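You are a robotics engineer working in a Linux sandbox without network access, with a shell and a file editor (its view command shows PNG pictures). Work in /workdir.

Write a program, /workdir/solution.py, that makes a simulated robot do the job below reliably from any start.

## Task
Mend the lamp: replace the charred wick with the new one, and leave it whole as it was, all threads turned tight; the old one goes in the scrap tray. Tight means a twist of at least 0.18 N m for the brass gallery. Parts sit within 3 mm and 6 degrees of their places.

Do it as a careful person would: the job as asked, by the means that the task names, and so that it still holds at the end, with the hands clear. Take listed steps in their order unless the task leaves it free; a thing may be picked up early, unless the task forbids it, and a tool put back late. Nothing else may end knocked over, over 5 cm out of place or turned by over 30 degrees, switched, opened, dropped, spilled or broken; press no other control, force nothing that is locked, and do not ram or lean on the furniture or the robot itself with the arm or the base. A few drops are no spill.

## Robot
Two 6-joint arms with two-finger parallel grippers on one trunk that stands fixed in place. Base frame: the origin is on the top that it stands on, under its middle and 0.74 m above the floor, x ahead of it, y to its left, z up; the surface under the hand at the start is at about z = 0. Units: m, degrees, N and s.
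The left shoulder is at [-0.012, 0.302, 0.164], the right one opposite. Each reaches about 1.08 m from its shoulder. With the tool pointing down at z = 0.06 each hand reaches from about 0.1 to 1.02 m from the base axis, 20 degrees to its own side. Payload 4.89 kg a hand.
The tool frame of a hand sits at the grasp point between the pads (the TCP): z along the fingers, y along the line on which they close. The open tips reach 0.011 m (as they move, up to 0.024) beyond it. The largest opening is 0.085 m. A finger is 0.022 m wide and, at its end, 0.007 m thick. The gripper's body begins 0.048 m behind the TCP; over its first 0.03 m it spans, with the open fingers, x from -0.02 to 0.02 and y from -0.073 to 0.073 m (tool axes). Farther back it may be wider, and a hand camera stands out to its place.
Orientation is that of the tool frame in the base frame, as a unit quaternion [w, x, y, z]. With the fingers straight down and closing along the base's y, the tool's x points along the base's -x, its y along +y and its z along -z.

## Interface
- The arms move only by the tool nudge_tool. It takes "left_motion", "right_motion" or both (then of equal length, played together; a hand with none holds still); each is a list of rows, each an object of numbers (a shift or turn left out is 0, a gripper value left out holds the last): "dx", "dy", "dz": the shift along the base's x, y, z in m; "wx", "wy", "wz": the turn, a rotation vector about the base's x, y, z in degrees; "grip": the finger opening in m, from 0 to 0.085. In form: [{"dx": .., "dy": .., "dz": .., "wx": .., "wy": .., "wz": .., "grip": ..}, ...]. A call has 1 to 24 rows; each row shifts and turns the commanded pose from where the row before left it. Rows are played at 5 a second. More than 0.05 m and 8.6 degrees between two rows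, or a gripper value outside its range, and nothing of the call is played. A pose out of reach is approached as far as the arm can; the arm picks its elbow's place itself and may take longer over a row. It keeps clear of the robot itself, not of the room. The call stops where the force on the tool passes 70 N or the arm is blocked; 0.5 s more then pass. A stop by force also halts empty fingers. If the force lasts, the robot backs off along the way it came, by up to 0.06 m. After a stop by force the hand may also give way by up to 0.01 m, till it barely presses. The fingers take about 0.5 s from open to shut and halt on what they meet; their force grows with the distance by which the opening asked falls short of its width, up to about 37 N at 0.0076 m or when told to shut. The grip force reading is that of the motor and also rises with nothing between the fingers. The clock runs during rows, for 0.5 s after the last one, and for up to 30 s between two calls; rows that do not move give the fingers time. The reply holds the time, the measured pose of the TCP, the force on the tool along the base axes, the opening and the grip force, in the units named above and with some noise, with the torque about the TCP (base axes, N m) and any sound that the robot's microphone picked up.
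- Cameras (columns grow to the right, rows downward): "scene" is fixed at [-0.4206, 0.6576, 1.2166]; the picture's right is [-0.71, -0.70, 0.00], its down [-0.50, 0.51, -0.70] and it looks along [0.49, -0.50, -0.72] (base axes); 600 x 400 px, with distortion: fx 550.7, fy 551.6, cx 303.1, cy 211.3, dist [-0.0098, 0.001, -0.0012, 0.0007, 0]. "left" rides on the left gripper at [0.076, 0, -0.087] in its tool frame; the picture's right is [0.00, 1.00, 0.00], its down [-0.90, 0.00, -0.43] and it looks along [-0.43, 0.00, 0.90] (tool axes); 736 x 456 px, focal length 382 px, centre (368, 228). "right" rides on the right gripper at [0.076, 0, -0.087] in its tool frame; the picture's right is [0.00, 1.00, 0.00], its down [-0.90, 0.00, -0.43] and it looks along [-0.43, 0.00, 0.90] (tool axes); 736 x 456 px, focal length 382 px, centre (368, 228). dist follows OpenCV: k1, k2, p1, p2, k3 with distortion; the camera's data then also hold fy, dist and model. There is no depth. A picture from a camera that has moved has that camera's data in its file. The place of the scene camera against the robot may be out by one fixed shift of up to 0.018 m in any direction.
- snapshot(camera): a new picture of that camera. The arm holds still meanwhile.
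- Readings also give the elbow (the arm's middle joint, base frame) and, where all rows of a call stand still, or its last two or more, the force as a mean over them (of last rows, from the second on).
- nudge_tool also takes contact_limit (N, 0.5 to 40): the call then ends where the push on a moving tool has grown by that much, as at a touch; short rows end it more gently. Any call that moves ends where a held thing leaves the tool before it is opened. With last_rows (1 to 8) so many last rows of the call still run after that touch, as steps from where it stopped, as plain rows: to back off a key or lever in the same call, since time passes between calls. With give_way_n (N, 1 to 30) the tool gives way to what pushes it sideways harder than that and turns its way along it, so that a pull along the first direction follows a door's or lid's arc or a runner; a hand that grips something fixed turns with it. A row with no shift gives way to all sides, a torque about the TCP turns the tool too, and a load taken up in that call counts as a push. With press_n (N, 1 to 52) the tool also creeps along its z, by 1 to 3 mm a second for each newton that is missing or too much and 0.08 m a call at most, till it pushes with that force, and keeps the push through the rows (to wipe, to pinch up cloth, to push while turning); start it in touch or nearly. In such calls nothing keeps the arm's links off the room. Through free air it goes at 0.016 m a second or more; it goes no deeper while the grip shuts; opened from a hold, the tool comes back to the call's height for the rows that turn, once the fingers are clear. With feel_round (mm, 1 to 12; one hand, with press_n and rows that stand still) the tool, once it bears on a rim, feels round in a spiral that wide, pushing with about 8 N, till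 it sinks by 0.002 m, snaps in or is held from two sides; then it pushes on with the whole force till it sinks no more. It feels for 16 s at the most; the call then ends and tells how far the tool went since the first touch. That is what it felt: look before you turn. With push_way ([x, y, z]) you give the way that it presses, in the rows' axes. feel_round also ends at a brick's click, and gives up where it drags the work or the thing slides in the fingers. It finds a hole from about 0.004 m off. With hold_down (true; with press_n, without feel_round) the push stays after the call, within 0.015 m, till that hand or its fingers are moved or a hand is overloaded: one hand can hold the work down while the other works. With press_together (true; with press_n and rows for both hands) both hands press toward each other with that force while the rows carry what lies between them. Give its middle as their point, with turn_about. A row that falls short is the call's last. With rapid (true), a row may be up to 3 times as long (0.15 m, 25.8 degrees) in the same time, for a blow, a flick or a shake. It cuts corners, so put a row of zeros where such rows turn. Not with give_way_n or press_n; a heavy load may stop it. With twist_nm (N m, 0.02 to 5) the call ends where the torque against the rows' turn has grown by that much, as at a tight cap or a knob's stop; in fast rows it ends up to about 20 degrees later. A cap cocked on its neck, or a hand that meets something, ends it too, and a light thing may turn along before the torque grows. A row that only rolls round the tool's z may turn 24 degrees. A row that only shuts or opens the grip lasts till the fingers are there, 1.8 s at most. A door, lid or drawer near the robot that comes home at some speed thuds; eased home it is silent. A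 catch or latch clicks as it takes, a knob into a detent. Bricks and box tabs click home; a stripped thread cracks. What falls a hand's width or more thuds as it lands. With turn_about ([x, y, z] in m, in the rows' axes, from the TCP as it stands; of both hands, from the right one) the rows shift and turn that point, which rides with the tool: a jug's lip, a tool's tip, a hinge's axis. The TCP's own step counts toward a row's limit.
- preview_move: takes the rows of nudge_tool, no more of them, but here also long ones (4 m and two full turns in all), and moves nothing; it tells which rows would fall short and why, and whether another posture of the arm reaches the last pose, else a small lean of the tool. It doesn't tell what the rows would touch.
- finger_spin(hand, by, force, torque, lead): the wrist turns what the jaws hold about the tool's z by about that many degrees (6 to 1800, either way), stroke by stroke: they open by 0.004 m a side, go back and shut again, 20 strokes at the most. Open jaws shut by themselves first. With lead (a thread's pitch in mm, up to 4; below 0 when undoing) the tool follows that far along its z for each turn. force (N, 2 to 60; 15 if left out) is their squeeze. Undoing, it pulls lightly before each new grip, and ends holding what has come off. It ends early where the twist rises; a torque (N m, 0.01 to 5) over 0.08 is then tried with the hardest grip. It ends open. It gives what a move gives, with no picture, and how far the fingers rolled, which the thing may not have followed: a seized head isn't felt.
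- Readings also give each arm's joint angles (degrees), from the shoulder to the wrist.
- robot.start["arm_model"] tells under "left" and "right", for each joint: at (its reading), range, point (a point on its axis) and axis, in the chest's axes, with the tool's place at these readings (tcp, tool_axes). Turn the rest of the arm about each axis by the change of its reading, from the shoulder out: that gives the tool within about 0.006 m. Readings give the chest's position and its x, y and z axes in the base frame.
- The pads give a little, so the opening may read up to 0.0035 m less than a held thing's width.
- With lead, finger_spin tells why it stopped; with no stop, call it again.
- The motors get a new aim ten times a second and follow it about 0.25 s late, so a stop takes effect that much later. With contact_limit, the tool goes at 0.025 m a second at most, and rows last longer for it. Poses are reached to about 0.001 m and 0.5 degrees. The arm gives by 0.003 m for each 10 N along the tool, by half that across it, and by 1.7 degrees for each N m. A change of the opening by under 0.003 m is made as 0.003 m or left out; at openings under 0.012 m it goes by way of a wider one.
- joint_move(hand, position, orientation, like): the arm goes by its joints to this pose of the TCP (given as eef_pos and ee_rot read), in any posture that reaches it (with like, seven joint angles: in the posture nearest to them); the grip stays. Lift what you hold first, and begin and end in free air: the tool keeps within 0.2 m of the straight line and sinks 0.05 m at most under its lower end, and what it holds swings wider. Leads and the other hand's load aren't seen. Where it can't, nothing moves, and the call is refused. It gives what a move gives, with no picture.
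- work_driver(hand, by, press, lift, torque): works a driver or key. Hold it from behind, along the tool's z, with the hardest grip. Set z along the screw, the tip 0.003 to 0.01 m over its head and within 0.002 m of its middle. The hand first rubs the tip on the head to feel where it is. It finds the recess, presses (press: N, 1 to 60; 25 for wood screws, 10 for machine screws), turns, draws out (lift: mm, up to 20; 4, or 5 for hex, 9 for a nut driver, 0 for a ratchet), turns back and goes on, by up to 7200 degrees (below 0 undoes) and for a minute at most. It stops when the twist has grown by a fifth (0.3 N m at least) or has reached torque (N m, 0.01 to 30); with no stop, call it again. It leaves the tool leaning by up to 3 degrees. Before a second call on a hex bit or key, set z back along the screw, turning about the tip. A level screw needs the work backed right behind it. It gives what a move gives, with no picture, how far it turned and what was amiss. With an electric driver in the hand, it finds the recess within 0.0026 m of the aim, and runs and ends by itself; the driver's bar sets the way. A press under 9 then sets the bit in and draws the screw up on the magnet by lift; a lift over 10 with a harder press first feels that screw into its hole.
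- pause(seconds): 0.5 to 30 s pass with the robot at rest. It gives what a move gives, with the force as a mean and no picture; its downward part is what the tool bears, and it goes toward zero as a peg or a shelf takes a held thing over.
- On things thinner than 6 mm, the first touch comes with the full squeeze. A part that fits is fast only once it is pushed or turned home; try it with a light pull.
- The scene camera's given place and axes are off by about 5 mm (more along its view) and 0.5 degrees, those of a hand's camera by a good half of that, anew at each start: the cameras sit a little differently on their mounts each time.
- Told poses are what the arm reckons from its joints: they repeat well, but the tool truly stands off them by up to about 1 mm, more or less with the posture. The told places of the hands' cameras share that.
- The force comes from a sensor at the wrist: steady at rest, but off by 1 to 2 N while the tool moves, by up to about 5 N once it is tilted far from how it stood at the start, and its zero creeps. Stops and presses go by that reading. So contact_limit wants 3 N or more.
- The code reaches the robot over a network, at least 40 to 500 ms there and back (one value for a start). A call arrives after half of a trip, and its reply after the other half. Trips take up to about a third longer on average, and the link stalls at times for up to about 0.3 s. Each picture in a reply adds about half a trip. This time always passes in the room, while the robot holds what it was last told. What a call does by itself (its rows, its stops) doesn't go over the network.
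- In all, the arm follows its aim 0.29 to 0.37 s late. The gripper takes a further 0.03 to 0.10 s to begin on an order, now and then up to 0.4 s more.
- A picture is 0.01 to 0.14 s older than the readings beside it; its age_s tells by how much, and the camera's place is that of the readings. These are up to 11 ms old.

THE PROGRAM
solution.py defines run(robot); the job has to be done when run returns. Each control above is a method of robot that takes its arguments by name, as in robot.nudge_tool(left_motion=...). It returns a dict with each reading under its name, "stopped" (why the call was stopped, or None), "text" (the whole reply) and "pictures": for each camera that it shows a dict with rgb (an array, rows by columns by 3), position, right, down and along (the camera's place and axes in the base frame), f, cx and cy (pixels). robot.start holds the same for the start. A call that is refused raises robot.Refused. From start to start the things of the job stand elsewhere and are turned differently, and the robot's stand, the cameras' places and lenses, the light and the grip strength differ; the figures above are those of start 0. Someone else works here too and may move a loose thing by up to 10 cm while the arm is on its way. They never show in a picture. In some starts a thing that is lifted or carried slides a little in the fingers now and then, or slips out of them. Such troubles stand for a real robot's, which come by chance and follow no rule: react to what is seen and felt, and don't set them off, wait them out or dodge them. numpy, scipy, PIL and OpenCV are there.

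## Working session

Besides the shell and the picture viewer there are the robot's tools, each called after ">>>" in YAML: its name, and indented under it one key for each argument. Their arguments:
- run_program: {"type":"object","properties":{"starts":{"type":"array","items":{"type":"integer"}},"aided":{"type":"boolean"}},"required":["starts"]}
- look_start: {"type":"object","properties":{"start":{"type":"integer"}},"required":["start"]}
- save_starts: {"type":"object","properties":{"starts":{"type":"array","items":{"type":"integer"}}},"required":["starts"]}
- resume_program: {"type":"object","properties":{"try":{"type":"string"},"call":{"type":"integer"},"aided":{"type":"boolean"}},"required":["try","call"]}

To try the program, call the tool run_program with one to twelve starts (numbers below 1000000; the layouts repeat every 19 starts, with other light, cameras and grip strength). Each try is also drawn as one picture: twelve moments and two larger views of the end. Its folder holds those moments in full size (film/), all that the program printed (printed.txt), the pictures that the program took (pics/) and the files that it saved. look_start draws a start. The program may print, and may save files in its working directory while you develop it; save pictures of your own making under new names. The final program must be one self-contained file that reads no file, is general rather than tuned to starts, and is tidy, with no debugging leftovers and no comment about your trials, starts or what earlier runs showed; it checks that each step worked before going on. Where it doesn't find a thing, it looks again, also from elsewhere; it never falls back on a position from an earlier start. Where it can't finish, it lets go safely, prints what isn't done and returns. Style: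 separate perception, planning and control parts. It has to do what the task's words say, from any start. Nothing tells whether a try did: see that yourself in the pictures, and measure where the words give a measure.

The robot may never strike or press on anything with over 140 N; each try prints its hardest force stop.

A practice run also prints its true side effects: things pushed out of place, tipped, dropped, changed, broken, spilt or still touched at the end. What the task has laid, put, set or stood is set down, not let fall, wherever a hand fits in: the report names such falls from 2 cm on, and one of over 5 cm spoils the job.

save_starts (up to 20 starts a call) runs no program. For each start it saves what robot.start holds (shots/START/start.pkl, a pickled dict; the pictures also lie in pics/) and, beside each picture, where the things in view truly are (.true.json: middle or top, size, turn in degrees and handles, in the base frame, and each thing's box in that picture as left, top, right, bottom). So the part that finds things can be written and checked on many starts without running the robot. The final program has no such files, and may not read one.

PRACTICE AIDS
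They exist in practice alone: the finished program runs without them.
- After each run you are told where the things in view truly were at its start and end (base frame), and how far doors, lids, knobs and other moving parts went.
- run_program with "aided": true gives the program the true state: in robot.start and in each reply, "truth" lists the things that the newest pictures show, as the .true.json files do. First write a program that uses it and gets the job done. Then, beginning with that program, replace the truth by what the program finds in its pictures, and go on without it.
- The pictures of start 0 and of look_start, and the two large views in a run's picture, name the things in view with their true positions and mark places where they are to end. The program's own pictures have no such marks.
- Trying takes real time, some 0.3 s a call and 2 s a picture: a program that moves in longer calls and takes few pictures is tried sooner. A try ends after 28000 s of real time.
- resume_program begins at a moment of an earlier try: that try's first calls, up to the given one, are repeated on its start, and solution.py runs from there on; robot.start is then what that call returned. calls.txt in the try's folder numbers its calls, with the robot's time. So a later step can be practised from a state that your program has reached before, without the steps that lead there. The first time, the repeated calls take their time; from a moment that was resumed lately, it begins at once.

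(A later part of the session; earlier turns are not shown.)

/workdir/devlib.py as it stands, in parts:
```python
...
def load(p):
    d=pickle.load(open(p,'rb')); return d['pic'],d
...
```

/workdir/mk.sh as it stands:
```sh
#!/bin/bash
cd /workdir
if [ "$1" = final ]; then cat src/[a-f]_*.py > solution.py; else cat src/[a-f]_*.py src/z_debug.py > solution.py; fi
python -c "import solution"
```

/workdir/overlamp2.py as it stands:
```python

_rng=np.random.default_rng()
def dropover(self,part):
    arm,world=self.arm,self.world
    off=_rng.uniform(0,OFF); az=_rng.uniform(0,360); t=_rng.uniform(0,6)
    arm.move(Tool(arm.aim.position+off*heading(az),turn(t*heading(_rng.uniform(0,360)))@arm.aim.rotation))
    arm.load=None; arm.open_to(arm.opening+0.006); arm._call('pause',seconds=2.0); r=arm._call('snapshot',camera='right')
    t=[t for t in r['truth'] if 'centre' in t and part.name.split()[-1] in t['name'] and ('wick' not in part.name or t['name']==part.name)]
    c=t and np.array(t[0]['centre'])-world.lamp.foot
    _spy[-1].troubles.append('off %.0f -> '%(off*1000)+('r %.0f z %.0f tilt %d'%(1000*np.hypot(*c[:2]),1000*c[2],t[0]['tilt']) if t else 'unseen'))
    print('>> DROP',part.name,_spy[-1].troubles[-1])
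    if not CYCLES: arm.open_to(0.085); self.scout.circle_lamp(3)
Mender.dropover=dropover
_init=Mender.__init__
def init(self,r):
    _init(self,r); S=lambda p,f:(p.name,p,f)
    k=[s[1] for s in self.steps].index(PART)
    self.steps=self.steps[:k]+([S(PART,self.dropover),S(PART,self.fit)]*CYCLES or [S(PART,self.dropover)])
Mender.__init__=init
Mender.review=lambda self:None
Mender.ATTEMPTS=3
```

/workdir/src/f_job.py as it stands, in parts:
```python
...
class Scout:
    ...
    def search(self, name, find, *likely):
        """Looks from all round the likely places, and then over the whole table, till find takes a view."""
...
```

>>> run_program:
  starts: [222,223,224,225,226,228]
  aided: true

```text
start 222: the program ran to its end; ended at 293 s after 152 calls; force stops 0; side effects: none; picture: runs/049_start222/film.png
truly, at the start (base frame, m): new wick middle [0.277, 0.13, 0.018], turned 179.0 degrees; perforated thimble middle [0.15, -0.05, 0.133], turned -90.0 degrees; glass chimney middle [0.15, -0.05, 0.178], turned -90.0 degrees; green shade middle [0.15, -0.05, 0.159], turned -90.0 degrees; brass gallery middle [0.15, -0.05, 0.107], turned -90.0 degrees; scrap tray top [0.301, -0.237, 0.004], turned -78.0 degrees; leaflet middle [0.435, 0.148, 0.133], turned -93.0 degrees; scrap tray middle [0.301, -0.237, 0.013], turned -78.0 degrees
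truly, at the end (base frame, m): new wick middle [0.277, 0.13, 0.018], turned 179.0 degrees; glass chimney middle [0.149, -0.051, 0.178], turned -94.0 degrees; green shade middle [0.15, -0.049, 0.159], turned 109.0 degrees; brass gallery middle [0.15, -0.05, 0.107], turned -90.0 degrees; scrap tray top [0.301, -0.237, 0.004], turned -78.0 degrees; scrap tray middle [0.301, -0.237, 0.013], turned -78.0 degrees; oil lamp font middle [0.15, -0.05, 0.065], turned -90.0 degrees
                                                                                                                                                                                                                                                                                                                                                                                                                                                                                                                                                                                                                                                                                                                                                                                                                                                                                                                                                                                                                                                                                                                                                                                                                                                                                                                                                                                                                                                                                                                                                                                                                                                                                                                                                                                                                                                                                                                                                                                                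                                                                                                                                                                                                                                                                                                                                                                                                                                                                                                                   
EVENTS 5 TROUBLES ['off 14 -> r 8 z 164 tilt 9', 'off 5 -> r 11 z 165 tilt 11']

start 223: the program ran to its end; ended at 341 s after 154 calls; force stops 0; side effects: none; picture: runs/049_start223/film.png
truly, at the start (base frame, m): new wick middle [0.001, 0.195, 0.018], turned -7.0 degrees; glass chimney middle [0.15, 0.1, 0.178], turned -90.0 degrees; green shade middle [0.15, 0.1, 0.159], turned -90.0 degrees; scrap tray top [0.084, -0.196, 0.004], turned -121.0 degrees; leaflet middle [0.448, 0.265, 0.133], turned -104.0 degrees
truly, at the end (base frame, m): new wick middle [0.001, 0.195, 0.018], turned -7.0 degrees; glass chimney middle [0.151, 0.1, 0.178], turned -91.0 degrees; green shade middle [0.151, 0.1, 0.159], turned -61.0 degrees; scrap tray top [0.084, -0.196, 0.004], turned -121.0 degrees
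                                                                                                                                                                                                                                                                                                                                                                                                                                                                                                                                                                                                                                                                                                                                                                                                                                                                                                                                                                                                                                                                                                                                                                                                                                                                                                                                                                                                                                                                                                                                                                                                                                                                                                                                                                                                                                                                                                                                                                                                                                                                                                                                                                                                                                                                                                                                                                                                                                                                                                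                    
EVENTS 7 TROUBLES ['off 19 -> r 1 z 216 tilt 25', 'off 0 -> r 5 z 164 tilt 5']

start 224: the program ran to its end; ended at 312 s after 152 calls; force stops 0; side effects: none; picture: runs/049_start224/film.png
truly, at the start (base frame, m): new wick middle [0.171, 0.179, 0.018], turned -125.0 degrees; glass chimney middle [0.15, 0.05, 0.178], turned -90.0 degrees; green shade middle [0.15, 0.05, 0.159], turned -90.0 degrees; brass gallery middle [0.15, 0.05, 0.107], turned -90.0 degrees; scrap tray top [0.148, -0.177, 0.004], turned -95.0 degrees; leaflet middle [0.482, 0.333, 0.133], turned -89.0 degrees
truly, at the end (base frame, m): new wick middle [0.171, 0.179, 0.018], turned -125.0 degrees; perforated thimble middle [0.149, 0.051, 0.133], turned -90.0 degrees; glass chimney middle [0.15, 0.051, 0.178], turned -93.0 degrees; green shade middle [0.15, 0.051, 0.159], turned 125.0 degrees; brass gallery middle [0.15, 0.05, 0.107], turned -90.0 degrees; scrap tray top [0.148, -0.177, 0.004], turned -95.0 degrees
                                                                                                                                                                                                                                                                                                                                                                                                                                                                                                                                                                                                                                                                                                                                                                                                                                                                                                                                                                                                                                                                                                                                                                                                                                                                                                                                                                                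                                                                                                                                                                                                                                                                                                                                                                                                                                                                                                                                                                                                                                                                                                                                                                                                                                                                                                                                                                                                                                                                                                                                      
EVENTS 5 TROUBLES ['off 6 -> r 6 z 164 tilt 8', 'off 5 -> r 6 z 164 tilt 9']

start 225: the program ran to its end; ended at 426 s after 212 calls; force stops 0; side effects: none; picture: runs/049_start225/film.png
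truly, at the start (base frame, m): new wick middle [0.303, -0.018, 0.018], turned -85.0 degrees; glass chimney middle [0.15, 0.05, 0.178], turned -90.0 degrees; green shade middle [0.15, 0.05, 0.159], turned -90.0 degrees; brass gallery middle [0.15, 0.05, 0.107], turned -90.0 degrees; scrap tray top [0.201, -0.174, 0.004], turned -107.0 degrees; leaflet middle [0.357, 0.436, 0.133], turned -91.0 degrees
truly, at the end (base frame, m): new wick middle [0.303, -0.018, 0.018], turned -85.0 degrees; glass chimney middle [0.15, 0.049, 0.178], turned -88.0 degrees; green shade middle [0.15, 0.051, 0.159], turned 59.0 degrees; brass gallery middle [0.15, 0.05, 0.107], turned -90.0 degrees; scrap tray top [0.201, -0.174, 0.004], turned -107.0 degrees; scrap tray middle [0.201, -0.174, 0.013], turned -107.0 degrees
                                                                                                                                                                                                                                                                                                                                                                                                                                                                                                                                                                                                                                                                                                                                                                                                                                                                                                                                                                                                                                                                                                                                                                                                                                                                                                                                                                                                                                                                                                                                                                                                                                        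                                                                                                                                                                                                                                                                                                                                                                                                                                                                                                                                                                                                                                                                                                                                                                                                                  
EVENTS 3 TROUBLES ['off 3 -> r 0 z 159 tilt 0', 'off 7 -> r 4 z 164 tilt 7', 'stuck shade', 'stuck shade', 'stuck shade', 'stuck shade']

start 226: the program ran to its end; ended at 323 s after 152 calls; force stops 0; side effects: none; picture: runs/049_start226/film.png
truly, at the start (base frame, m): perforated thimble middle [0.15, 0.1, 0.133], turned -90.0 degrees; glass chimney middle [0.15, 0.1, 0.178], turned -90.0 degrees; green shade middle [0.15, 0.1, 0.159], turned -90.0 degrees; brass gallery middle [0.15, 0.1, 0.107], turned -90.0 degrees; scrap tray top [0.085, -0.183, 0.004], turned -84.0 degrees; leaflet middle [0.397, 0.399, 0.133], turned -81.0 degrees
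truly, at the end (base frame, m): new wick middle [0.219, 0.316, 0.018], turned 24.0 degrees; perforated thimble middle [0.15, 0.1, 0.133], turned -90.0 degrees; glass chimney middle [0.15, 0.099, 0.178], turned -87.0 degrees; green shade middle [0.15, 0.101, 0.159], turned 69.0 degrees; brass gallery middle [0.15, 0.1, 0.107], turned -90.0 degrees; scrap tray top [0.085, -0.183, 0.004], turned -84.0 degrees
                                                                                                                                                                                                                                                                                                                                                                                                                                                                                                                                                                                                                                                                                                                                                                                                                                                                                                                                                                                                                                                                                                                                                                                                                                                                                                                                                                                                                                                                                                                                                                                                                                                                                                                                                                                                                                                                                                                                                                                                                                                                   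                                                                                                                                                                                                                                                                                                                                                                                                                                                
EVENTS 4 TROUBLES ['off 6 -> r 4 z 164 tilt 6', 'off 12 -> r 13 z 165 tilt 14']

start 228: the program ran to its end; ended at 312 s after 152 calls; force stops 0; side effects: none; picture: runs/049_start228/film.png
truly, at the start (base frame, m): new wick middle [0.015, 0.099, 0.018], turned -57.0 degrees; glass chimney middle [0.15, -0.05, 0.178], turned -90.0 degrees; green shade middle [0.15, -0.05, 0.159], turned -90.0 degrees
truly, at the end (base frame, m): new wick middle [0.015, 0.099, 0.018], turned -57.0 degrees; glass chimney middle [0.149, -0.051, 0.178], turned -88.0 degrees; green shade middle [0.15, -0.049, 0.159], turned 114.0 degrees; scrap tray top [0.273, -0.262, 0.004], turned -114.0 degrees; scrap tray middle [0.273, -0.262, 0.013], turned -114.0 degrees; oil lamp font middle [0.15, -0.05, 0.065], turned -90.0 degrees
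                                                                                                                                                                                                                                                                                                                                                                                                                                                                                                                                                                                                                                                                                                                                                                                                                                                                                                                                                                                                                                                                                                                                                                                                                                                                                                                                                                                                                                                                                                                                                                                                                                                                                                                                                                                                                                                                                                                                                                                                                                                                                                                                                                                                                                                                                                                                                                                                                                                                                                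                 
EVENTS 7 TROUBLES ['off 10 -> r 11 z 165 tilt 14', 'off 4 -> r 11 z 165 tilt 12']
```

```bash
cd /workdir; grep -v '^   #' runs/049_start225/printed.txt | cut -c1-200 | sed -n 8,90p; ./mk.sh; echo 'PART,CYCLES,OFF=CHIMNEY,2,0.008' >> solution.py; cat overlamp2.py >> solution.py
```

```text
  lamp True [148.65  49.85   0.  ] [0.7, 0.69, 0.69]
  chose [148.65  49.85 360.  ] roll 60 lean 0
  calib 0.72
>> take shade
  chose [149.61  49.78 285.  ] roll 60 lean 0
  lamp True [149.82  49.95   0.  ] [0.72, 0.28, 0.23]
  top shade (array([ 0.12, -0.05, -0.17]), '0.1')
EVENT #51 t=101 MOVE green shade [0.146, 0.049, 0.309] -> [0.15, 0.05, 0.159] tilt 0 yaw -90.0->-90.0 tcp [0.15 0.05 0.36]
>> DROP shade off 3 -> r 0 z 159 tilt 0
>> take shade
>> locate shade
  found shade False False
  chose [149.82  49.95 420.  ] roll 60 lean 0
  lodged shade True (array([149.53,  49.47, 114.93]), array([-0.,  0.,  1.]))
  chose [149.23  49.48 207.93] roll -18 lean 0
  inplace shade True [149.53  49.47 114.93] [-0.  0.  1.] [0.21, 0.19, 0.18]
  inplace shade True [149.53  49.47 114.93] [-0.  0.  1.] [0.21, 0.19, 0.18]
>> fit shade
  chose [ 197.86 -153.25  365.77] roll -6 lean 0
  held [ 0.02 -0.45 93.48] [0.01 0.15] q 0.75
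  lamp True [149.93  49.39   0.  ] [0.73, 0.25, 0.23]
  chose [149.82  49.95 365.77] roll 60 lean 0
  held [ 0.49 -0.22 93.94] [-0.07  0.28] q 0.78
  INSERT shade True -0.4
  chose [149.82  49.95 285.  ] roll 60 lean 0
  lamp True [150.65  50.82   0.  ] [0.48, 0.24, 0.2]
  top shade (array([ 0.12,  0.01, -0.3 ]), '0.1')
>> take shade
  chose [150.65  50.82 285.  ] roll 60 lean 0
  lamp True [150.78  50.64   0.  ] [0.47, 0.3, 0.23]
  top shade (array([ 0.11, -0.04, -0.21]), '0.1')
EVENT #107 t=209 MOVE green shade [0.145, 0.045, 0.309] -> [0.153, 0.054, 0.164] tilt 7 yaw -13.0->-19.0 tcp [0.15 0.05 0.36]
>> DROP shade off 7 -> r 4 z 164 tilt 7
>> take shade
>> locate shade
  found shade False False
  chose [150.78  50.64 420.  ] roll 60 lean 0
  lodged shade True (array([156.58,  58.2 , 120.16]), array([-0.08, -0.09,  0.99]))
  chose [149.43  49.46 212.47] roll -19 lean 7
  inplace shade True [156.58  58.2  120.16] [-0.08 -0.09  0.99] [0.18, 0.14, 0.11]
  inplace shade True [156.58  58.2  120.16] [-0.08 -0.09  0.99] [0.18, 0.14, 0.11]
>> fit shade
  chose [ 198.82 -152.56  365.63] roll -6 lean 0
EVENT #134 t=269 SLIDE green shade [-0.03 -0.19 49.45] -> [-0.23 -0.6  49.4 ] tilt 0 at [ 0.2  -0.15  0.37]
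  held [ 0.05 -0.55 93.75] [0.34 0.08] q 0.74
  lamp True [150.17  49.09   0.  ] [0.74, 0.25, 0.18]
  chose [150.78  50.64 365.63] roll 60 lean 0
  held [ 0.1  -0.3  93.82] [0.21 0.27] q 0.77
  held [ 0.42 -0.58 93.65] [0.21 0.27] q 0.75
  INSERT shade False 149.7
  chose [ 198.82 -152.56  365.65] roll -6 lean 0
  held [ 0.15 -0.41 93.69] [0.35 0.19] q 0.74
  lamp True [150.06  49.37   0.  ] [0.73, 0.28, 0.15]
  chose [150.78  50.64 365.65] roll 60 lean 0
  held [ 0.27 -0.31 93.63] [0.2  0.25] q 0.77
  held [ 0.61 -0.57 93.71] [0.19 0.29] q 0.74
  INSERT shade False 150.1
  chose [ 198.82 -152.56  365.71] roll -6 lean 0
  held [ 0.49 -0.56 93.71] [0.3  0.11] q 0.73
  lamp True [149.88  49.02   0.  ] [0.74, 0.26, 0.24]
  chose [150.78  50.64 365.71] roll 60 lean 0
  held [ 0.56 -0.51 93.81] [0.18 0.33] q 0.77
  held [ 0.54 -0.52 93.86] [0.11 0.33] q 0.73
  INSERT shade False 149.9
  chose [ 198.82 -152.56  365.86] roll -6 lean 0
  held [ 0.1  -0.38 93.32] [0.33 0.22] q 0.76
  lamp True [150.14  49.52   0.  ] [0.73, 0.26, 0.22]
  chose [150.78  50.64 365.86] roll 60 lean 0
  held [ 0.57 -0.37 93.74] [0.21 0.28] q 0.79
  held [ 0.42 -0.67 93.55] [0.13 0.35] q 0.73
  INSERT shade False 149.8
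  chose [ 198.82 -152.56  365.55] roll -6 lean 0
  held [ 0.15 -0.48 93.52] [0.28 0.2 ] q 0.76
  lamp True [150.17  49.33   0.  ] [0.73, 0.23, 0.17]
  chose [150.78  50.64 365.55] roll 60 lean 0
  held [ 0.72 -0.42 93.9 ] [0.13 0.39] q 0.79
  INSERT shade True -0.5
  chose [150.78  50.64 285.  ] roll 60 lean 0
  lamp True [149.25  49.53   0.  ] [0.58, 0.26, 0.23]
  top shade (array([ 0.46,  0.36, -0.1 ]), '0.5')
  chose [ 338.51 -224.88  420.  ] roll 60 lean 0
The lamp is mended, and the charred wick is in the scrap tray.
mount [-1.4   1.78 -2.53 -0.2  -0.08 -0.05] cpu 56
```

>>> run_program:
  starts: [222,225,226,227]
  aided: true

```text
start 222: the program ran to its end; ended at 287 s after 166 calls; force stops 0; side effects: none; picture: runs/050_start222/film.png
truly, at the start (base frame, m): new wick middle [0.277, 0.13, 0.018], turned 179.0 degrees; perforated thimble middle [0.15, -0.05, 0.133], turned -90.0 degrees; glass chimney middle [0.15, -0.05, 0.178], turned -90.0 degrees; green shade middle [0.15, -0.05, 0.159], turned -90.0 degrees; brass gallery middle [0.15, -0.05, 0.107], turned -90.0 degrees; scrap tray top [0.301, -0.237, 0.004], turned -78.0 degrees; leaflet middle [0.435, 0.148, 0.133], turned -93.0 degrees; scrap tray middle [0.301, -0.237, 0.013], turned -78.0 degrees
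truly, at the end (base frame, m): new wick middle [0.277, 0.13, 0.018], turned 179.0 degrees; perforated thimble middle [0.15, -0.05, 0.133], turned -90.0 degrees; glass chimney middle [0.15, -0.05, 0.178], turned 10.0 degrees; green shade middle [0.385, -0.479, 0.044], turned 128.0 degrees; brass gallery middle [0.15, -0.05, 0.107], turned -90.0 degrees; scrap tray top [0.301, -0.237, 0.004], turned -78.0 degrees; scrap tray middle [0.301, -0.237, 0.013], turned -78.0 degrees; oil lamp font middle [0.15, -0.05, 0.065], turned -90.0 degrees
                                                                                                                                                                                                                                                                                                                                                                                                                                                                                                                                                                                                                                                                                                                                                                                                                                                                                                                                                                                                                                                                                                                                                                                                                                                                                                                                                                                                                                                                                                                                                                                                                                                                                                                                                                                                                                                                                                                            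                                                                                                                                                                                                                                                                                                                                                                                                                                                                                                                                                                                          
EVENTS 3 TROUBLES ['off 7 -> r 1 z 178 tilt 0', 'off 8 -> r 1 z 178 tilt 0']

start 225: the program ran to its end; ended at 288 s after 163 calls; force stops 0; side effects: none; picture: runs/050_start225/film.png
truly, at the start (base frame, m): new wick middle [0.303, -0.018, 0.018], turned -85.0 degrees; glass chimney middle [0.15, 0.05, 0.178], turned -90.0 degrees; green shade middle [0.15, 0.05, 0.159], turned -90.0 degrees; brass gallery middle [0.15, 0.05, 0.107], turned -90.0 degrees; scrap tray top [0.201, -0.174, 0.004], turned -107.0 degrees; leaflet middle [0.357, 0.436, 0.133], turned -91.0 degrees
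truly, at the end (base frame, m): new wick middle [0.303, -0.018, 0.018], turned -85.0 degrees; perforated thimble middle [0.15, 0.05, 0.133], turned -96.0 degrees; glass chimney middle [0.15, 0.049, 0.178], turned 53.0 degrees; green shade middle [0.431, -0.21, 0.044], turned 162.0 degrees; brass gallery middle [0.15, 0.05, 0.107], turned -90.0 degrees; scrap tray top [0.201, -0.174, 0.004], turned -107.0 degrees; scrap tray middle [0.201, -0.174, 0.013], turned -107.0 degrees
                                                                                                                                                                                                                                                                                                                                                                                                                                                                                                                                                                                                                                                                                                                                                                                                                                                                                                                                                                                                                                                                                                                                                                                                                                                                                                                                                                                                                                                                                                                                                                                                                                                                                                                                                                                                                                                                                                                                                                                            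                                                                                                                                                                                                                                                                                                                                                                                                                                                                                                                        
EVENTS 4 TROUBLES ['off 4 -> r 18 z 182 tilt 16', 'off 2 -> r 1 z 178 tilt 0']

start 226: the program ran to its end; ended at 313 s after 164 calls; force stops 0; side effects: none; picture: runs/050_start226/film.png
truly, at the start (base frame, m): perforated thimble middle [0.15, 0.1, 0.133], turned -90.0 degrees; glass chimney middle [0.15, 0.1, 0.178], turned -90.0 degrees; green shade middle [0.15, 0.1, 0.159], turned -90.0 degrees; brass gallery middle [0.15, 0.1, 0.107], turned -90.0 degrees; scrap tray top [0.085, -0.183, 0.004], turned -84.0 degrees; leaflet middle [0.397, 0.399, 0.133], turned -81.0 degrees
truly, at the end (base frame, m): new wick middle [0.219, 0.316, 0.018], turned 24.0 degrees; perforated thimble middle [0.15, 0.1, 0.133], turned -97.0 degrees; glass chimney middle [0.151, 0.1, 0.178], turned 34.0 degrees; green shade middle [0.37, -0.015, 0.044], turned 174.0 degrees; brass gallery middle [0.15, 0.1, 0.107], turned -90.0 degrees; scrap tray top [0.085, -0.183, 0.004], turned -84.0 degrees
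                                                                                                                                                                                                                                                                                                                                                                                                                                                                                                                                                                                                                                                                                                                                                                                                                                                                                                                                                                                                                                                                                                                                                                                                                                                                                                                                                                                                                                                                                                                                                                                                                                                                                                                                                                                                                                                                                                                                                                                                                                                                                                                                                                                                                                                                                                                                                                                                                                                                                                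                      
EVENTS 3 TROUBLES ['off 3 -> r 1 z 178 tilt 0', 'off 2 -> r 1 z 178 tilt 0']

start 227: the program ran to its end; ended at 308 s after 164 calls; force stops 0; side effects: none; picture: runs/050_start227/film.png
truly, at the start (base frame, m): new wick middle [0.14, 0.224, 0.018], turned 83.0 degrees; glass chimney middle [0.15, 0.1, 0.178], turned -90.0 degrees; green shade middle [0.15, 0.1, 0.159], turned -90.0 degrees; scrap tray top [0.242, -0.18, 0.004], turned -121.0 degrees; leaflet middle [0.423, 0.358, 0.133], turned -93.0 degrees
truly, at the end (base frame, m): new wick middle [0.14, 0.224, 0.018], turned 83.0 degrees; perforated thimble middle [0.15, 0.1, 0.133], turned -90.0 degrees; glass chimney middle [0.151, 0.1, 0.178], turned 39.0 degrees; green shade middle [0.445, -0.03, 0.044], turned 175.0 degrees; brass gallery middle [0.15, 0.1, 0.107], turned -90.0 degrees; scrap tray top [0.242, -0.18, 0.004], turned -121.0 degrees; scrap tray middle [0.242, -0.18, 0.013], turned -121.0 degrees
                                                                                                                                                                                                                                                                                                                                                                                                                                                                                                                                                                                                                                                                                                                                                                                                                                                                                                                                                                                                                                                                                                                                                                                                                                                                                                                                                                                             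                                                                                                                                                                                                                                                                                                                                                                                                                                                                                                                                                                                                                                                                                                                                                                                                                                                                                                                                                                                                                                                                                                                       
EVENTS 4 TROUBLES ['off 7 -> r 17 z 181 tilt 15', 'off 4 -> r 1 z 178 tilt 0']
```

```bash
cd /workdir; cp -r src src_bak_050; ./mk.sh; echo 'DROPS=[SHADE,CHIMNEY]' >> solution.py; cat drop.py >> solution.py
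```

```text
(no output)
```

>>> run_program:
  starts: [222,223,224,225,226,227]
  aided: true

```text
start 222: the program ran to its end; ended at 799 s after 479 calls; force stops 0; side effects: none; picture: runs/051_start222/film.png
truly, at the start (base frame, m): new wick middle [0.277, 0.13, 0.018], turned 179.0 degrees; perforated thimble middle [0.15, -0.05, 0.133], turned -90.0 degrees; glass chimney middle [0.15, -0.05, 0.178], turned -90.0 degrees; green shade middle [0.15, -0.05, 0.159], turned -90.0 degrees; brass gallery middle [0.15, -0.05, 0.107], turned -90.0 degrees; scrap tray top [0.301, -0.237, 0.004], turned -78.0 degrees; leaflet middle [0.435, 0.148, 0.133], turned -93.0 degrees; scrap tray middle [0.301, -0.237, 0.013], turned -78.0 degrees
truly, at the end (base frame, m): new wick middle [0.15, -0.052, 0.103], turned -107.0 degrees; glass chimney middle [0.15, -0.052, 0.178], turned -91.0 degrees; green shade middle [0.15, -0.052, 0.159], turned 56.0 degrees; brass gallery middle [0.15, -0.052, 0.107], turned 67.0 degrees; charred wick middle [0.299, -0.24, 0.022], turned 156.0 degrees; scrap tray top [0.302, -0.237, 0.004], turned -78.0 degrees; scrap tray middle [0.302, -0.237, 0.013], turned -78.0 degrees; oil lamp font middle [0.15, -0.052, 0.065], turned -90.0 degrees
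                                                                                                                                                                                                                                                                                                                                                                                                                                                                                                                                                                                                                                                                                                                                                                                                                                                                                                                                                                                                                                                                                                                                                                                                                                                                                                                                                                                                                                                                                                                                                                                                                                                                                                                                                                                                                                                                                                                                                                                                                                                                                                                                                                                                                                                                                                                                                                                                                                       
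EVENTS 9 TROUBLES ['#47 the shade slipped out of the fingers', '#233 the gallery slipped out of the fingers', '#394 DROPPED chimney', '#437 DROPPED shade']

start 223: the program ran to its end; ended at 779 s after 420 calls; force stops 0; side effects: none; picture: runs/051_start223/film.png
truly, at the start (base frame, m): new wick middle [0.001, 0.195, 0.018], turned -7.0 degrees; glass chimney middle [0.15, 0.1, 0.178], turned -90.0 degrees; green shade middle [0.15, 0.1, 0.159], turned -90.0 degrees; scrap tray top [0.084, -0.196, 0.004], turned -121.0 degrees; leaflet middle [0.448, 0.265, 0.133], turned -104.0 degrees
truly, at the end (base frame, m): glass chimney middle [0.15, 0.099, 0.178], turned -81.0 degrees; green shade middle [0.15, 0.1, 0.159], turned -91.0 degrees; charred wick middle [0.099, -0.17, 0.022], turned -171.0 degrees; scrap tray top [0.084, -0.196, 0.004], turned -121.0 degrees
                                                                                                                                                                                                                                                                                                                                                                                                                                                                                                                                                                                                                                                                                                                                                                                                                                                                                                                                                                                                                                                                                                                                                                                                                                                                                                                                                                                                                                                                                                                              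                                                                                                                                                                                                                                                                                                                                                                                                                                                                                                                                                                                                                                                                                                                                                                                                                                                                                                                                                                                                    
EVENTS 5 TROUBLES ['#335 DROPPED chimney', '#378 DROPPED shade']

start 224: the program ran to its end; ended at 1676 s after 967 calls; force stops 0; side effects: none; picture: runs/051_start224/film.png
truly, at the start (base frame, m): new wick middle [0.171, 0.179, 0.018], turned -125.0 degrees; glass chimney middle [0.15, 0.05, 0.178], turned -90.0 degrees; green shade middle [0.15, 0.05, 0.159], turned -90.0 degrees; brass gallery middle [0.15, 0.05, 0.107], turned -90.0 degrees; scrap tray top [0.148, -0.177, 0.004], turned -95.0 degrees; leaflet middle [0.482, 0.333, 0.133], turned -89.0 degrees
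truly, at the end (base frame, m): new wick middle [0.171, 0.179, 0.018], turned -125.0 degrees; perforated thimble middle [0.15, 0.05, 0.133], turned -90.0 degrees; glass chimney middle [0.15, 0.05, 0.178], turned -90.0 degrees; green shade middle [0.466, -0.013, 0.049], turned -96.0 degrees; brass gallery middle [0.15, 0.05, 0.107], turned -90.0 degrees; scrap tray top [0.148, -0.177, 0.004], turned -95.0 degrees
                                                                                                                                                                                                                                                                                                                                                                                                                                                                                                                                                                                                                                                                                                                                                                                                                                                                                                                                                                                                                                                                                                                                                                                                                                                                                                                                                                                                                                                                                                                                                                                                                                                                                                                                                                                                                                                                                                                                                                                                                                                             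                               
EVENTS 2 TROUBLES ['#52 DROPPED shade', '#168 the hand cannot get there', '#168 the shade is not to be found', '#299 the shade is not to be found', '#393 the hand cannot get there', '#434 the shade is not to be found', '#518 the hand cannot get there', '#559 the shade is not to be found', '#692 the shade is not to be found', '#820 the hand cannot get there', '#820 the shade is not to be found', '#952 the shade is not to be found', '#962 there were too many setbacks with the shade']

start 225: the program ran to its end; ended at 1559 s after 988 calls; force stops 0; side effects: none; picture: runs/051_start225/film.png
truly, at the start (base frame, m): new wick middle [0.303, -0.018, 0.018], turned -85.0 degrees; glass chimney middle [0.15, 0.05, 0.178], turned -90.0 degrees; green shade middle [0.15, 0.05, 0.159], turned -90.0 degrees; brass gallery middle [0.15, 0.05, 0.107], turned -90.0 degrees; scrap tray top [0.201, -0.174, 0.004], turned -107.0 degrees; leaflet middle [0.357, 0.436, 0.133], turned -91.0 degrees
truly, at the end (base frame, m): new wick middle [0.303, -0.018, 0.018], turned -85.0 degrees; perforated thimble middle [0.15, 0.05, 0.133], turned -86.0 degrees; glass chimney middle [0.188, 0.083, 0.144], turned -97.0 degrees; green shade middle [0.431, -0.211, 0.044], turned 162.0 degrees; brass gallery middle [0.15, 0.05, 0.107], turned -90.0 degrees; scrap tray top [0.201, -0.174, 0.004], turned -107.0 degrees; scrap tray middle [0.201, -0.174, 0.013], turned -107.0 degrees
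                                                                                                                                                                                                                                                                                                                                                                                                                                                                                                                                                                                                                                                                                                                                                                                                                                                                                                                                                                                                                                                                                                                                                                                                                                                                                                                                                                                                                                                                                                                                                                                                                                                                                                                                                                                                                                                                                                                                                                                                                                                                          
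EVENTS 8 TROUBLES ['#73 DROPPED chimney', '#189 the hand cannot get there', '#189 the chimney is not to be found', '#320 the chimney is not to be found', '#414 the hand cannot get there', '#455 the chimney is not to be found', '#539 the hand cannot get there', '#580 the chimney is not to be found', '#713 the chimney is not to be found', '#841 the hand cannot get there', '#841 the chimney is not to be found', '#973 the chimney is not to be found', '#983 there were too many setbacks with the chimney']

start 226: the program ran to its end; ended at 859 s after 491 calls; force stops 0; side effects: none; picture: runs/051_start226/film.png
truly, at the start (base frame, m): perforated thimble middle [0.15, 0.1, 0.133], turned -90.0 degrees; glass chimney middle [0.15, 0.1, 0.178], turned -90.0 degrees; green shade middle [0.15, 0.1, 0.159], turned -90.0 degrees; brass gallery middle [0.15, 0.1, 0.107], turned -90.0 degrees; scrap tray top [0.085, -0.183, 0.004], turned -84.0 degrees; leaflet middle [0.397, 0.399, 0.133], turned -81.0 degrees
truly, at the end (base frame, m): new wick middle [0.15, 0.1, 0.103], turned 89.0 degrees; glass chimney middle [0.151, 0.099, 0.178], turned -131.0 degrees; green shade middle [0.15, 0.1, 0.159], turned -112.0 degrees; brass gallery middle [0.15, 0.099, 0.107], turned -51.0 degrees; charred wick middle [0.082, -0.154, 0.022], turned 45.0 degrees; scrap tray top [0.085, -0.183, 0.004], turned -84.0 degrees
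                                                                                                                                                                                                                                                                                                                                                                                                                                                                                                                                                                                                                                                                                                                                                                                                                                                                                                                                                                                                                                                                                                                                                                                                                                                                                                                                                                                                                                                                                                                                                                                                                                                                                                                                                                                                                                                                                                                                                                                                                                                                                                                                                                                                                                                                                                                                                                                                                                         
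EVENTS 6 TROUBLES ['#73 DROPPED chimney', '#413 DROPPED shade', '#428 the shade slipped out of the fingers', '#449 the shade slipped out of the fingers']

start 227: the program ran to its end; ended at 924 s after 526 calls; force stops 0; side effects: none; picture: runs/051_start227/film.png
truly, at the start (base frame, m): new wick middle [0.14, 0.224, 0.018], turned 83.0 degrees; glass chimney middle [0.15, 0.1, 0.178], turned -90.0 degrees; green shade middle [0.15, 0.1, 0.159], turned -90.0 degrees; scrap tray top [0.242, -0.18, 0.004], turned -121.0 degrees; leaflet middle [0.423, 0.358, 0.133], turned -93.0 degrees
truly, at the end (base frame, m): new wick middle [0.15, 0.099, 0.103], turned -88.0 degrees; glass chimney middle [0.151, 0.099, 0.178], turned -88.0 degrees; green shade middle [0.151, 0.1, 0.159], turned -92.0 degrees; charred wick middle [0.24, -0.18, 0.022], turned 100.0 degrees; scrap tray top [0.242, -0.18, 0.004], turned -121.0 degrees; scrap tray middle [0.242, -0.18, 0.013], turned -121.0 degrees
                                                                                                                                                                                                                                                                                                                                                                                                                                                                                                                                                                                                                                                                                                                                                                                                                                                                                                                                                                                                                                                                                                                                                                                                                                                                                                                                                                                                        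                                                                                                                                                                                                                                                                                                                                                                                                                                                                                                                                                                                                                                                                                                                                                                                                                                                                                                                                                                                                                                       
EVENTS 10 TROUBLES ['stuck gallery', '#308 the fingers did not shut on the thimble', 'stuck thimble', '#439 DROPPED chimney', '#484 DROPPED shade']
```

```bash
cd /workdir; for s in 222 224 225 226; do echo == $s; grep -E '^EVENT |TROUBLE |>> DROP' runs/051_start$s/printed.txt | cut -c1-220 | head -14; done; ls runs/051_start224/film
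```

```text
== 222
TROUBLE the shade slipped out of the fingers
EVENT #233 t=422 SLIDE brass gallery [ 0.7  -0.13 15.4 ] -> [ 79.96   4.95 179.87] tilt 177 at [ 0.35 -0.61  0.2 ]
TROUBLE the gallery slipped out of the fingers
EVENT #253 t=452 SLIDE brass gallery [-4.85  0.52 23.46] -> [-7.33 -0.43 27.2 ] tilt 89 at [ 0.3  -0.67  0.14]
EVENT #257 t=458 MOVE brass gallery [0.276, -0.676, 0.027] -> [0.275, -0.673, 0.027] tilt 90 yaw 27.0->105.0 tcp [ 0.3  -0.67  0.04]
EVENT #278 t=491 SLIDE brass gallery [ 7.52  0.06 17.39] -> [ 7.58 -0.16 16.97] tilt 28 at [ 0.25 -0.69  0.2 ]
EVENT #279 t=494 SLIDE brass gallery [ 7.58 -0.16 16.97] -> [ 6.86  0.22 17.59] tilt 1 at [ 0.27 -0.68  0.14]
EVENT #303 t=531 SLIDE brass gallery [ 1.23 -0.3  15.6 ] -> [ 1.11  0.57 19.6 ] tilt 1 at [ 0.32 -0.16  0.2 ]
EVENT #342 t=614 SLIDE brass gallery [ 0.04 -0.03 16.  ] -> [ 0.04  0.08 14.  ] tilt 0 at [ 0.15 -0.05  0.12]
EVENT #394 t=685 MOVE glass chimney [0.204, 0.254, 0.097] -> [0.204, 0.254, 0.068] tilt 0 yaw -146.0->-147.0 tcp [0.2  0.25 0.23]
>> DROP chimney at [204.38 254.47 144.76]
TROUBLE DROPPED chimney
EVENT #437 t=743 MOVE green shade [0.385, -0.479, 0.074] -> [0.385, -0.479, 0.044] tilt 0 yaw -89.0->-90.0 tcp [ 0.39 -0.48  0.21]
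>> DROP shade at [ 386.08 -479.43  122.57]
== 224
EVENT #52 t=107 MOVE green shade [0.15, 0.049, 0.309] -> [0.467, -0.029, 0.049] tilt 127 yaw -90.0->-95.0 tcp [ 0.34 -0.03  0.37]
>> DROP shade at [240.5   25.15 368.87]
TROUBLE DROPPED shade
EVENT #53 t=108 MOVE green shade [0.467, -0.029, 0.049] -> [0.466, -0.013, 0.049] tilt 126 yaw -95.0->-95.0 tcp [ 0.34 -0.03  0.37]
TROUBLE the hand cannot get there
TROUBLE the shade is not to be found
TROUBLE the shade is not to be found
TROUBLE the hand cannot get there
TROUBLE the shade is not to be found
TROUBLE the hand cannot get there
TROUBLE the shade is not to be found
TROUBLE the shade is not to be found
TROUBLE the hand cannot get there
TROUBLE the shade is not to be found
== 225
EVENT #73 t=138 MOVE perforated thimble [0.15, 0.05, 0.133] -> [0.149, 0.05, 0.134] tilt 9 yaw -90.0->-89.0 tcp [0.3  0.07 0.29]
EVENT #73 t=138 MOVE glass chimney [0.15, 0.05, 0.236] -> [0.168, 0.052, 0.164] tilt 65 yaw -90.0->-95.0 tcp [0.3  0.07 0.29]
>> DROP chimney at [173.6   56.33 293.12]
TROUBLE DROPPED chimney
TROUBLE the hand cannot get there
TROUBLE the chimney is not to be found
EVENT #215 t=363 MOVE perforated thimble [0.149, 0.05, 0.134] -> [0.153, 0.051, 0.135] tilt 5 yaw -89.0->-86.0 tcp [0.15 0.05 0.2 ]
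EVENT #215 t=363 MOVE glass chimney [0.168, 0.052, 0.164] -> [0.174, 0.05, 0.165] tilt 65 yaw -95.0->-139.0 tcp [0.15 0.05 0.2 ]
EVENT #215 t=363 MOVE brass gallery [0.15, 0.05, 0.107] -> [0.153, 0.05, 0.108] tilt 2 yaw -90.0->-90.0 tcp [0.15 0.05 0.2 ]
EVENT #219 t=369 MOVE perforated thimble [0.153, 0.051, 0.135] -> [0.15, 0.05, 0.133] tilt 0 yaw -86.0->-86.0 tcp [0.15 0.05 0.2 ]
EVENT #219 t=369 MOVE glass chimney [0.174, 0.05, 0.165] -> [0.188, 0.083, 0.144] tilt 105 yaw -141.0->-97.0 tcp [0.15 0.05 0.2 ]
EVENT #219 t=369 MOVE brass gallery [0.153, 0.05, 0.108] -> [0.15, 0.05, 0.107] tilt 0 yaw -90.0->-90.0 tcp [0.15 0.05 0.2 ]
TROUBLE the chimney is not to be found
TROUBLE the hand cannot get there
== 226
EVENT #73 t=150 MOVE glass chimney [0.15, 0.1, 0.235] -> [0.215, -0.174, 0.027] tilt 96 yaw -90.0->116.0 tcp [ 0.33 -0.15  0.29]
>> DROP chimney at [285.2  -39.08 293.62]
TROUBLE DROPPED chimney
EVENT #257 t=487 SLIDE brass gallery [ 0.59  0.03 15.1 ] -> [ 0.59 -0.2  20.7 ] tilt 1 at [0.15 0.1  0.19]
EVENT #366 t=666 SLIDE glass chimney [-37.94   0.61  16.91] -> [-37.83   0.66  17.18] tilt 19 at [ 0.35 -0.26  0.29]
EVENT #367 t=669 SLIDE glass chimney [-37.83   0.66  17.18] -> [-38.34  -0.62  17.28] tilt 0 at [ 0.35 -0.25  0.21]
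EVENT #413 t=745 MOVE green shade [0.37, -0.015, 0.074] -> [0.389, 0.012, 0.044] tilt 0 yaw 171.0->170.0 tcp [ 0.37 -0.02  0.21]
>> DROP shade at [371.02 -14.85 167.58]
TROUBLE DROPPED shade
TROUBLE the shade slipped out of the fingers
EVENT #449 t=795 SLIDE green shade [ 0.26 -0.25 48.7 ] -> [  7.68   1.37 257.49] tilt 0 at [0.39 0.01 0.3 ]
TROUBLE the shade slipped out of the fingers
00_0s.png
01_51s.png
02_89s.png
03_166s.png
04_238s.png
05_387s.png
06_547s.png
07_825s.png
08_967s.png
09_1211s.png
10_1421s.png
11_1676s.png
```

View /workdir/runs/051_start224/film.png

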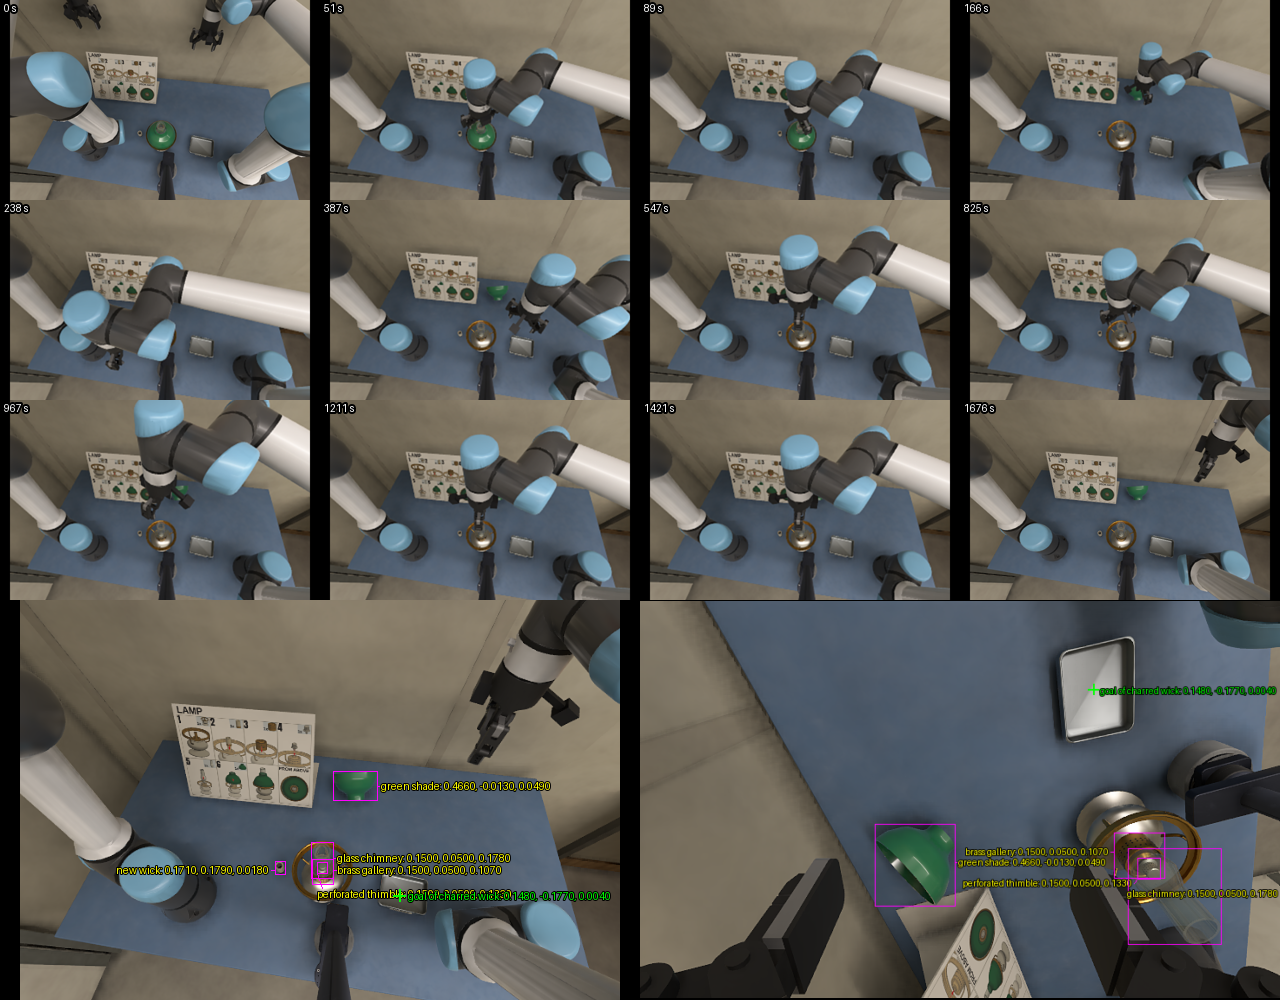

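View /workdir/runs/051_start225/film.png

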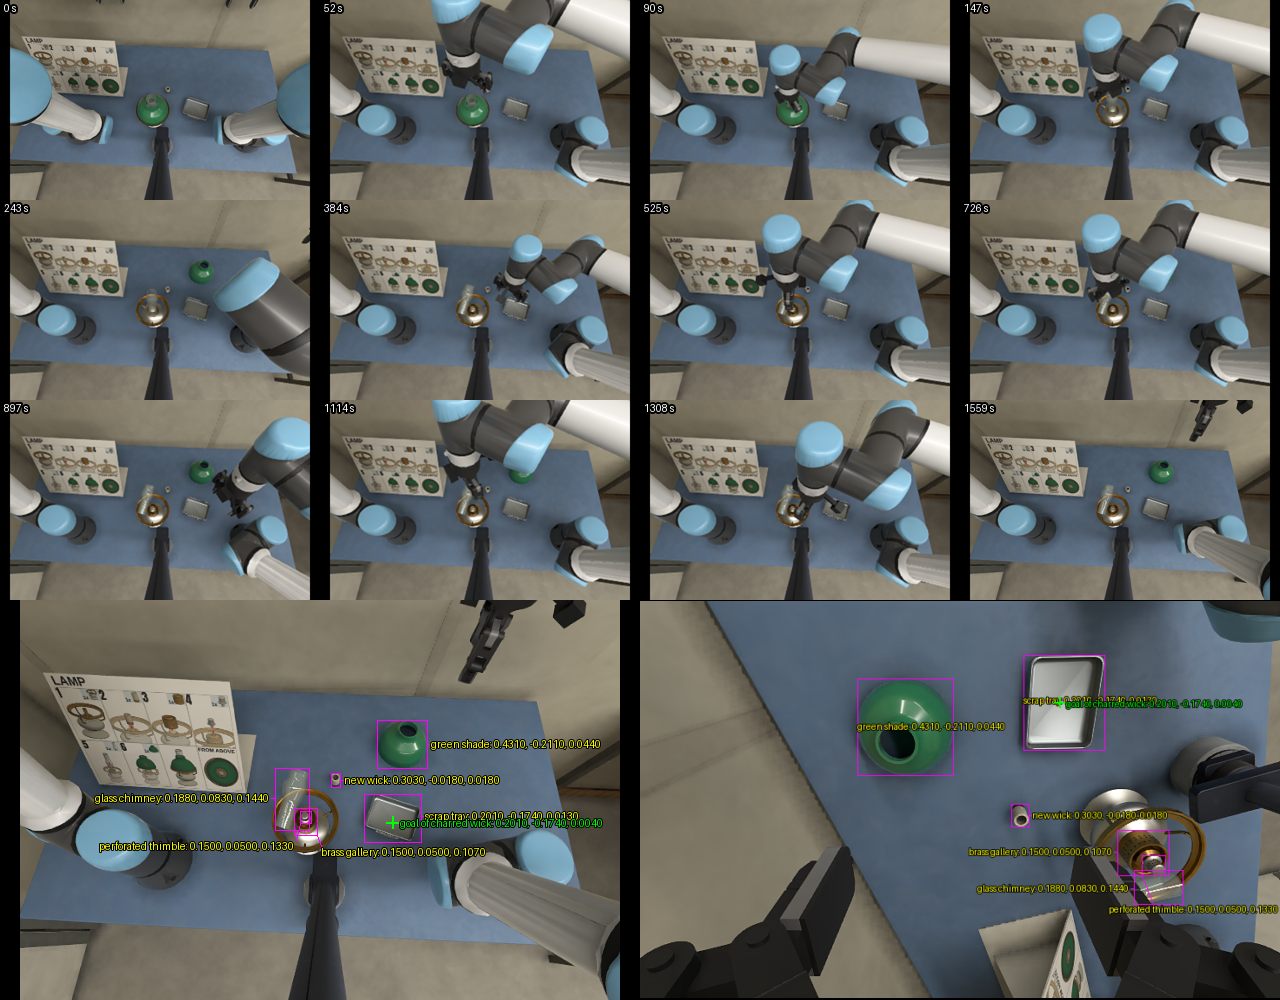

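```bash
cd /workdir; cat > sl.py <<'EOF'
import glob,re
n=0
for f in sorted(glob.glob('runs/*/printed.txt')):
    L=open(f).read().split('\n')
    if int(f[5:8])<19: continue
    for i,l in enumerate(L):
        if l.startswith('TROUBLE') and 'slipped' in l:
            calls=[x for x in L[:i] if x.startswith('   #') and 'preview' not in x]
            g=max(k for k,x in enumerate(calls) if re.search(r'n=1 d=\[0\. 0\. 0\. 0\.\]',x))
            t0=float(re.search(r't=(\d+)',calls[g]).group(1)); t1=float(re.search(r't=(\d+)',calls[-1]).group(1))
            p0=re.search(r'-> (\[.*?\])',calls[g]).group(1); p1=re.search(r'-> (\[.*?\])',calls[-1]).group(1)
            print(f[5:-12],l.split()[2:4],'dt %d calls %d'%(t1-t0,len(calls)-1-g),' '.join(p0.split()),' '.join(p1.split()),'grip',calls[g].split(' op ')[1][:12], 'left' if 'left the' in calls[-1] else '')
EOF
python sl.py
```

```text
019_start62 ['gallery', 'slipped'] dt 359 calls 138 [197.8 253.8 195. ] [148.2 -1.5 170.3] grip 0.0441 0.1   leftTraceback (most recent call last):
  File "/workdir/sl.py", line 9, in <module>
    g=max(k for k,x in enumerate(calls) if re.search(r'n=1 d=\[0\. 0\. 0\. 0\.\]',x))
ValueError: max() iterable argument is empty
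```

```bash
cd /workdir; cat > sl.py <<'EOF'
import glob,re,pickle,numpy as np
for f in sorted(glob.glob('runs/*/log.pkl')):
    if int(f[5:8])<19: continue
    try: start,log=pickle.load(open(f,'rb'))[:2]
    except Exception: continue
    g=None; last=None
    for i,(n,kw,r) in enumerate(log):
        if n!='nudge_tool' or 'right_motion' not in kw: continue
        m=kw['right_motion']
        if any('grip' in x for x in m): g=(i,r) if r['right_grip_force']>8 and len(m)==1 else None; last=r; continue
        if g and ('left the' in (r['stopped'] or '') or r['right_opening']<g[1]['right_opening']-0.005):
            print(f[5:-8],'#%d'%(i+1),'w %.0f F %.0f'%(g[1]['right_opening']*1000,g[1]['right_grip_force']),'dt %.1f'%(r['time_s']-g[1]['time_s']),np.round(np.array(g[1]['right_eef_pos'])*1000),np.round(np.array(last['right_eef_pos'])*1000),np.round(np.array(r['right_eef_pos'])*1000),(r['stopped'] or '')[:25]); g=None
        last=r
EOF
python sl.py; ls -d runs/* | awk -F/ '$2>"019"' | wc -l
```

```text
019_start62 #315 w 54 F 28 dt 7.8 [148.  -2. 128.] [148.  -2. 128.] [148.  -2. 170.] stopped in row 9 (right h
019_start69 #338 w 54 F 31 dt 7.1 [149.  -2. 127.] [149.  -2. 127.] [149.  -2. 167.] stopped in row 9 (right h
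031_start216 #201 w 54 F 22 dt 4.3 [ 461. -300.   36.] [ 461. -300.   66.] [ 461. -300.  157.] stopped in row 5 (right h
031_start218 #388 w 56 F 26 dt 1.7 [ 371. -120.   93.] [ 371. -120.   93.] [ 370. -120.  118.] stopped in row 7 (right h
031_start219 #89 w 18 F 37 dt 7.1 [150.  -0. 160.] [150.  -0. 191.] [460. -74. 207.] stopped in row 15 (right 
031_start219 #105 w 8 F 38 dt 3.6 [368. -77.  50.] [360. -83.  77.] [332. -98. 162.] stopped in row 5 (right h
032_start210 #131 w 54 F 28 dt 24.0 [149.  -0. 127.] [ 356. -570.  136.] [ 355. -570.   60.] stopped in row 5 (right h
035_start210 #161 w 18 F 31 dt 7.0 [206. 255.  42.] [205. 255. 161.] [194. 201. 206.] stopped in row 6 (right h
044_start231 #214 w 54 F 33 dt 4.2 [ 400. -420.   37.] [ 400. -420.   66.] [ 400. -419.  156.] stopped in row 5 (right h
045_start223 #44 w 56 F 21 dt 3.2 [150. 100. 208.] [150. 100. 208.] [150. 100. 270.] stopped in row 13 (right 
045_start231 #44 w 56 F 34 dt 5.4 [150. 100. 209.] [150. 100. 209.] [150. 100. 327.] stopped in row 24 (right 
045_start97 #308 w 38 F 33 dt 3.2 [385.  75. 115.] [385.  74. 145.] [385.  74. 211.] stopped in row 4 (right h
048_start228 #103 w 55 F 28 dt 2.1 [150. -49. 209.] [150. -49. 209.] [150. -49. 243.] stopped in row 8 (right h
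051_start222 #47 w 56 F 31 dt 5.4 [150. -50. 208.] [150. -50. 208.] [150. -50. 327.] stopped in row 24 (right 
051_start222 #233 w 54 F 30 dt 6.3 [ 280. -675.   36.] [ 280. -675.  156.] [ 348. -606.  202.] stopped in row 7 (right h
051_start226 #428 w 56 F 38 dt 2.4 [389.  12.  93.] [389.  12.  93.] [389.  12. 123.] stopped in row 7 (right h
051_start226 #449 w 56 F 36 dt 6.4 [389.  12.  92.] [389.  11. 212.] [389.  11. 302.] stopped in row 4 (right h
156
```

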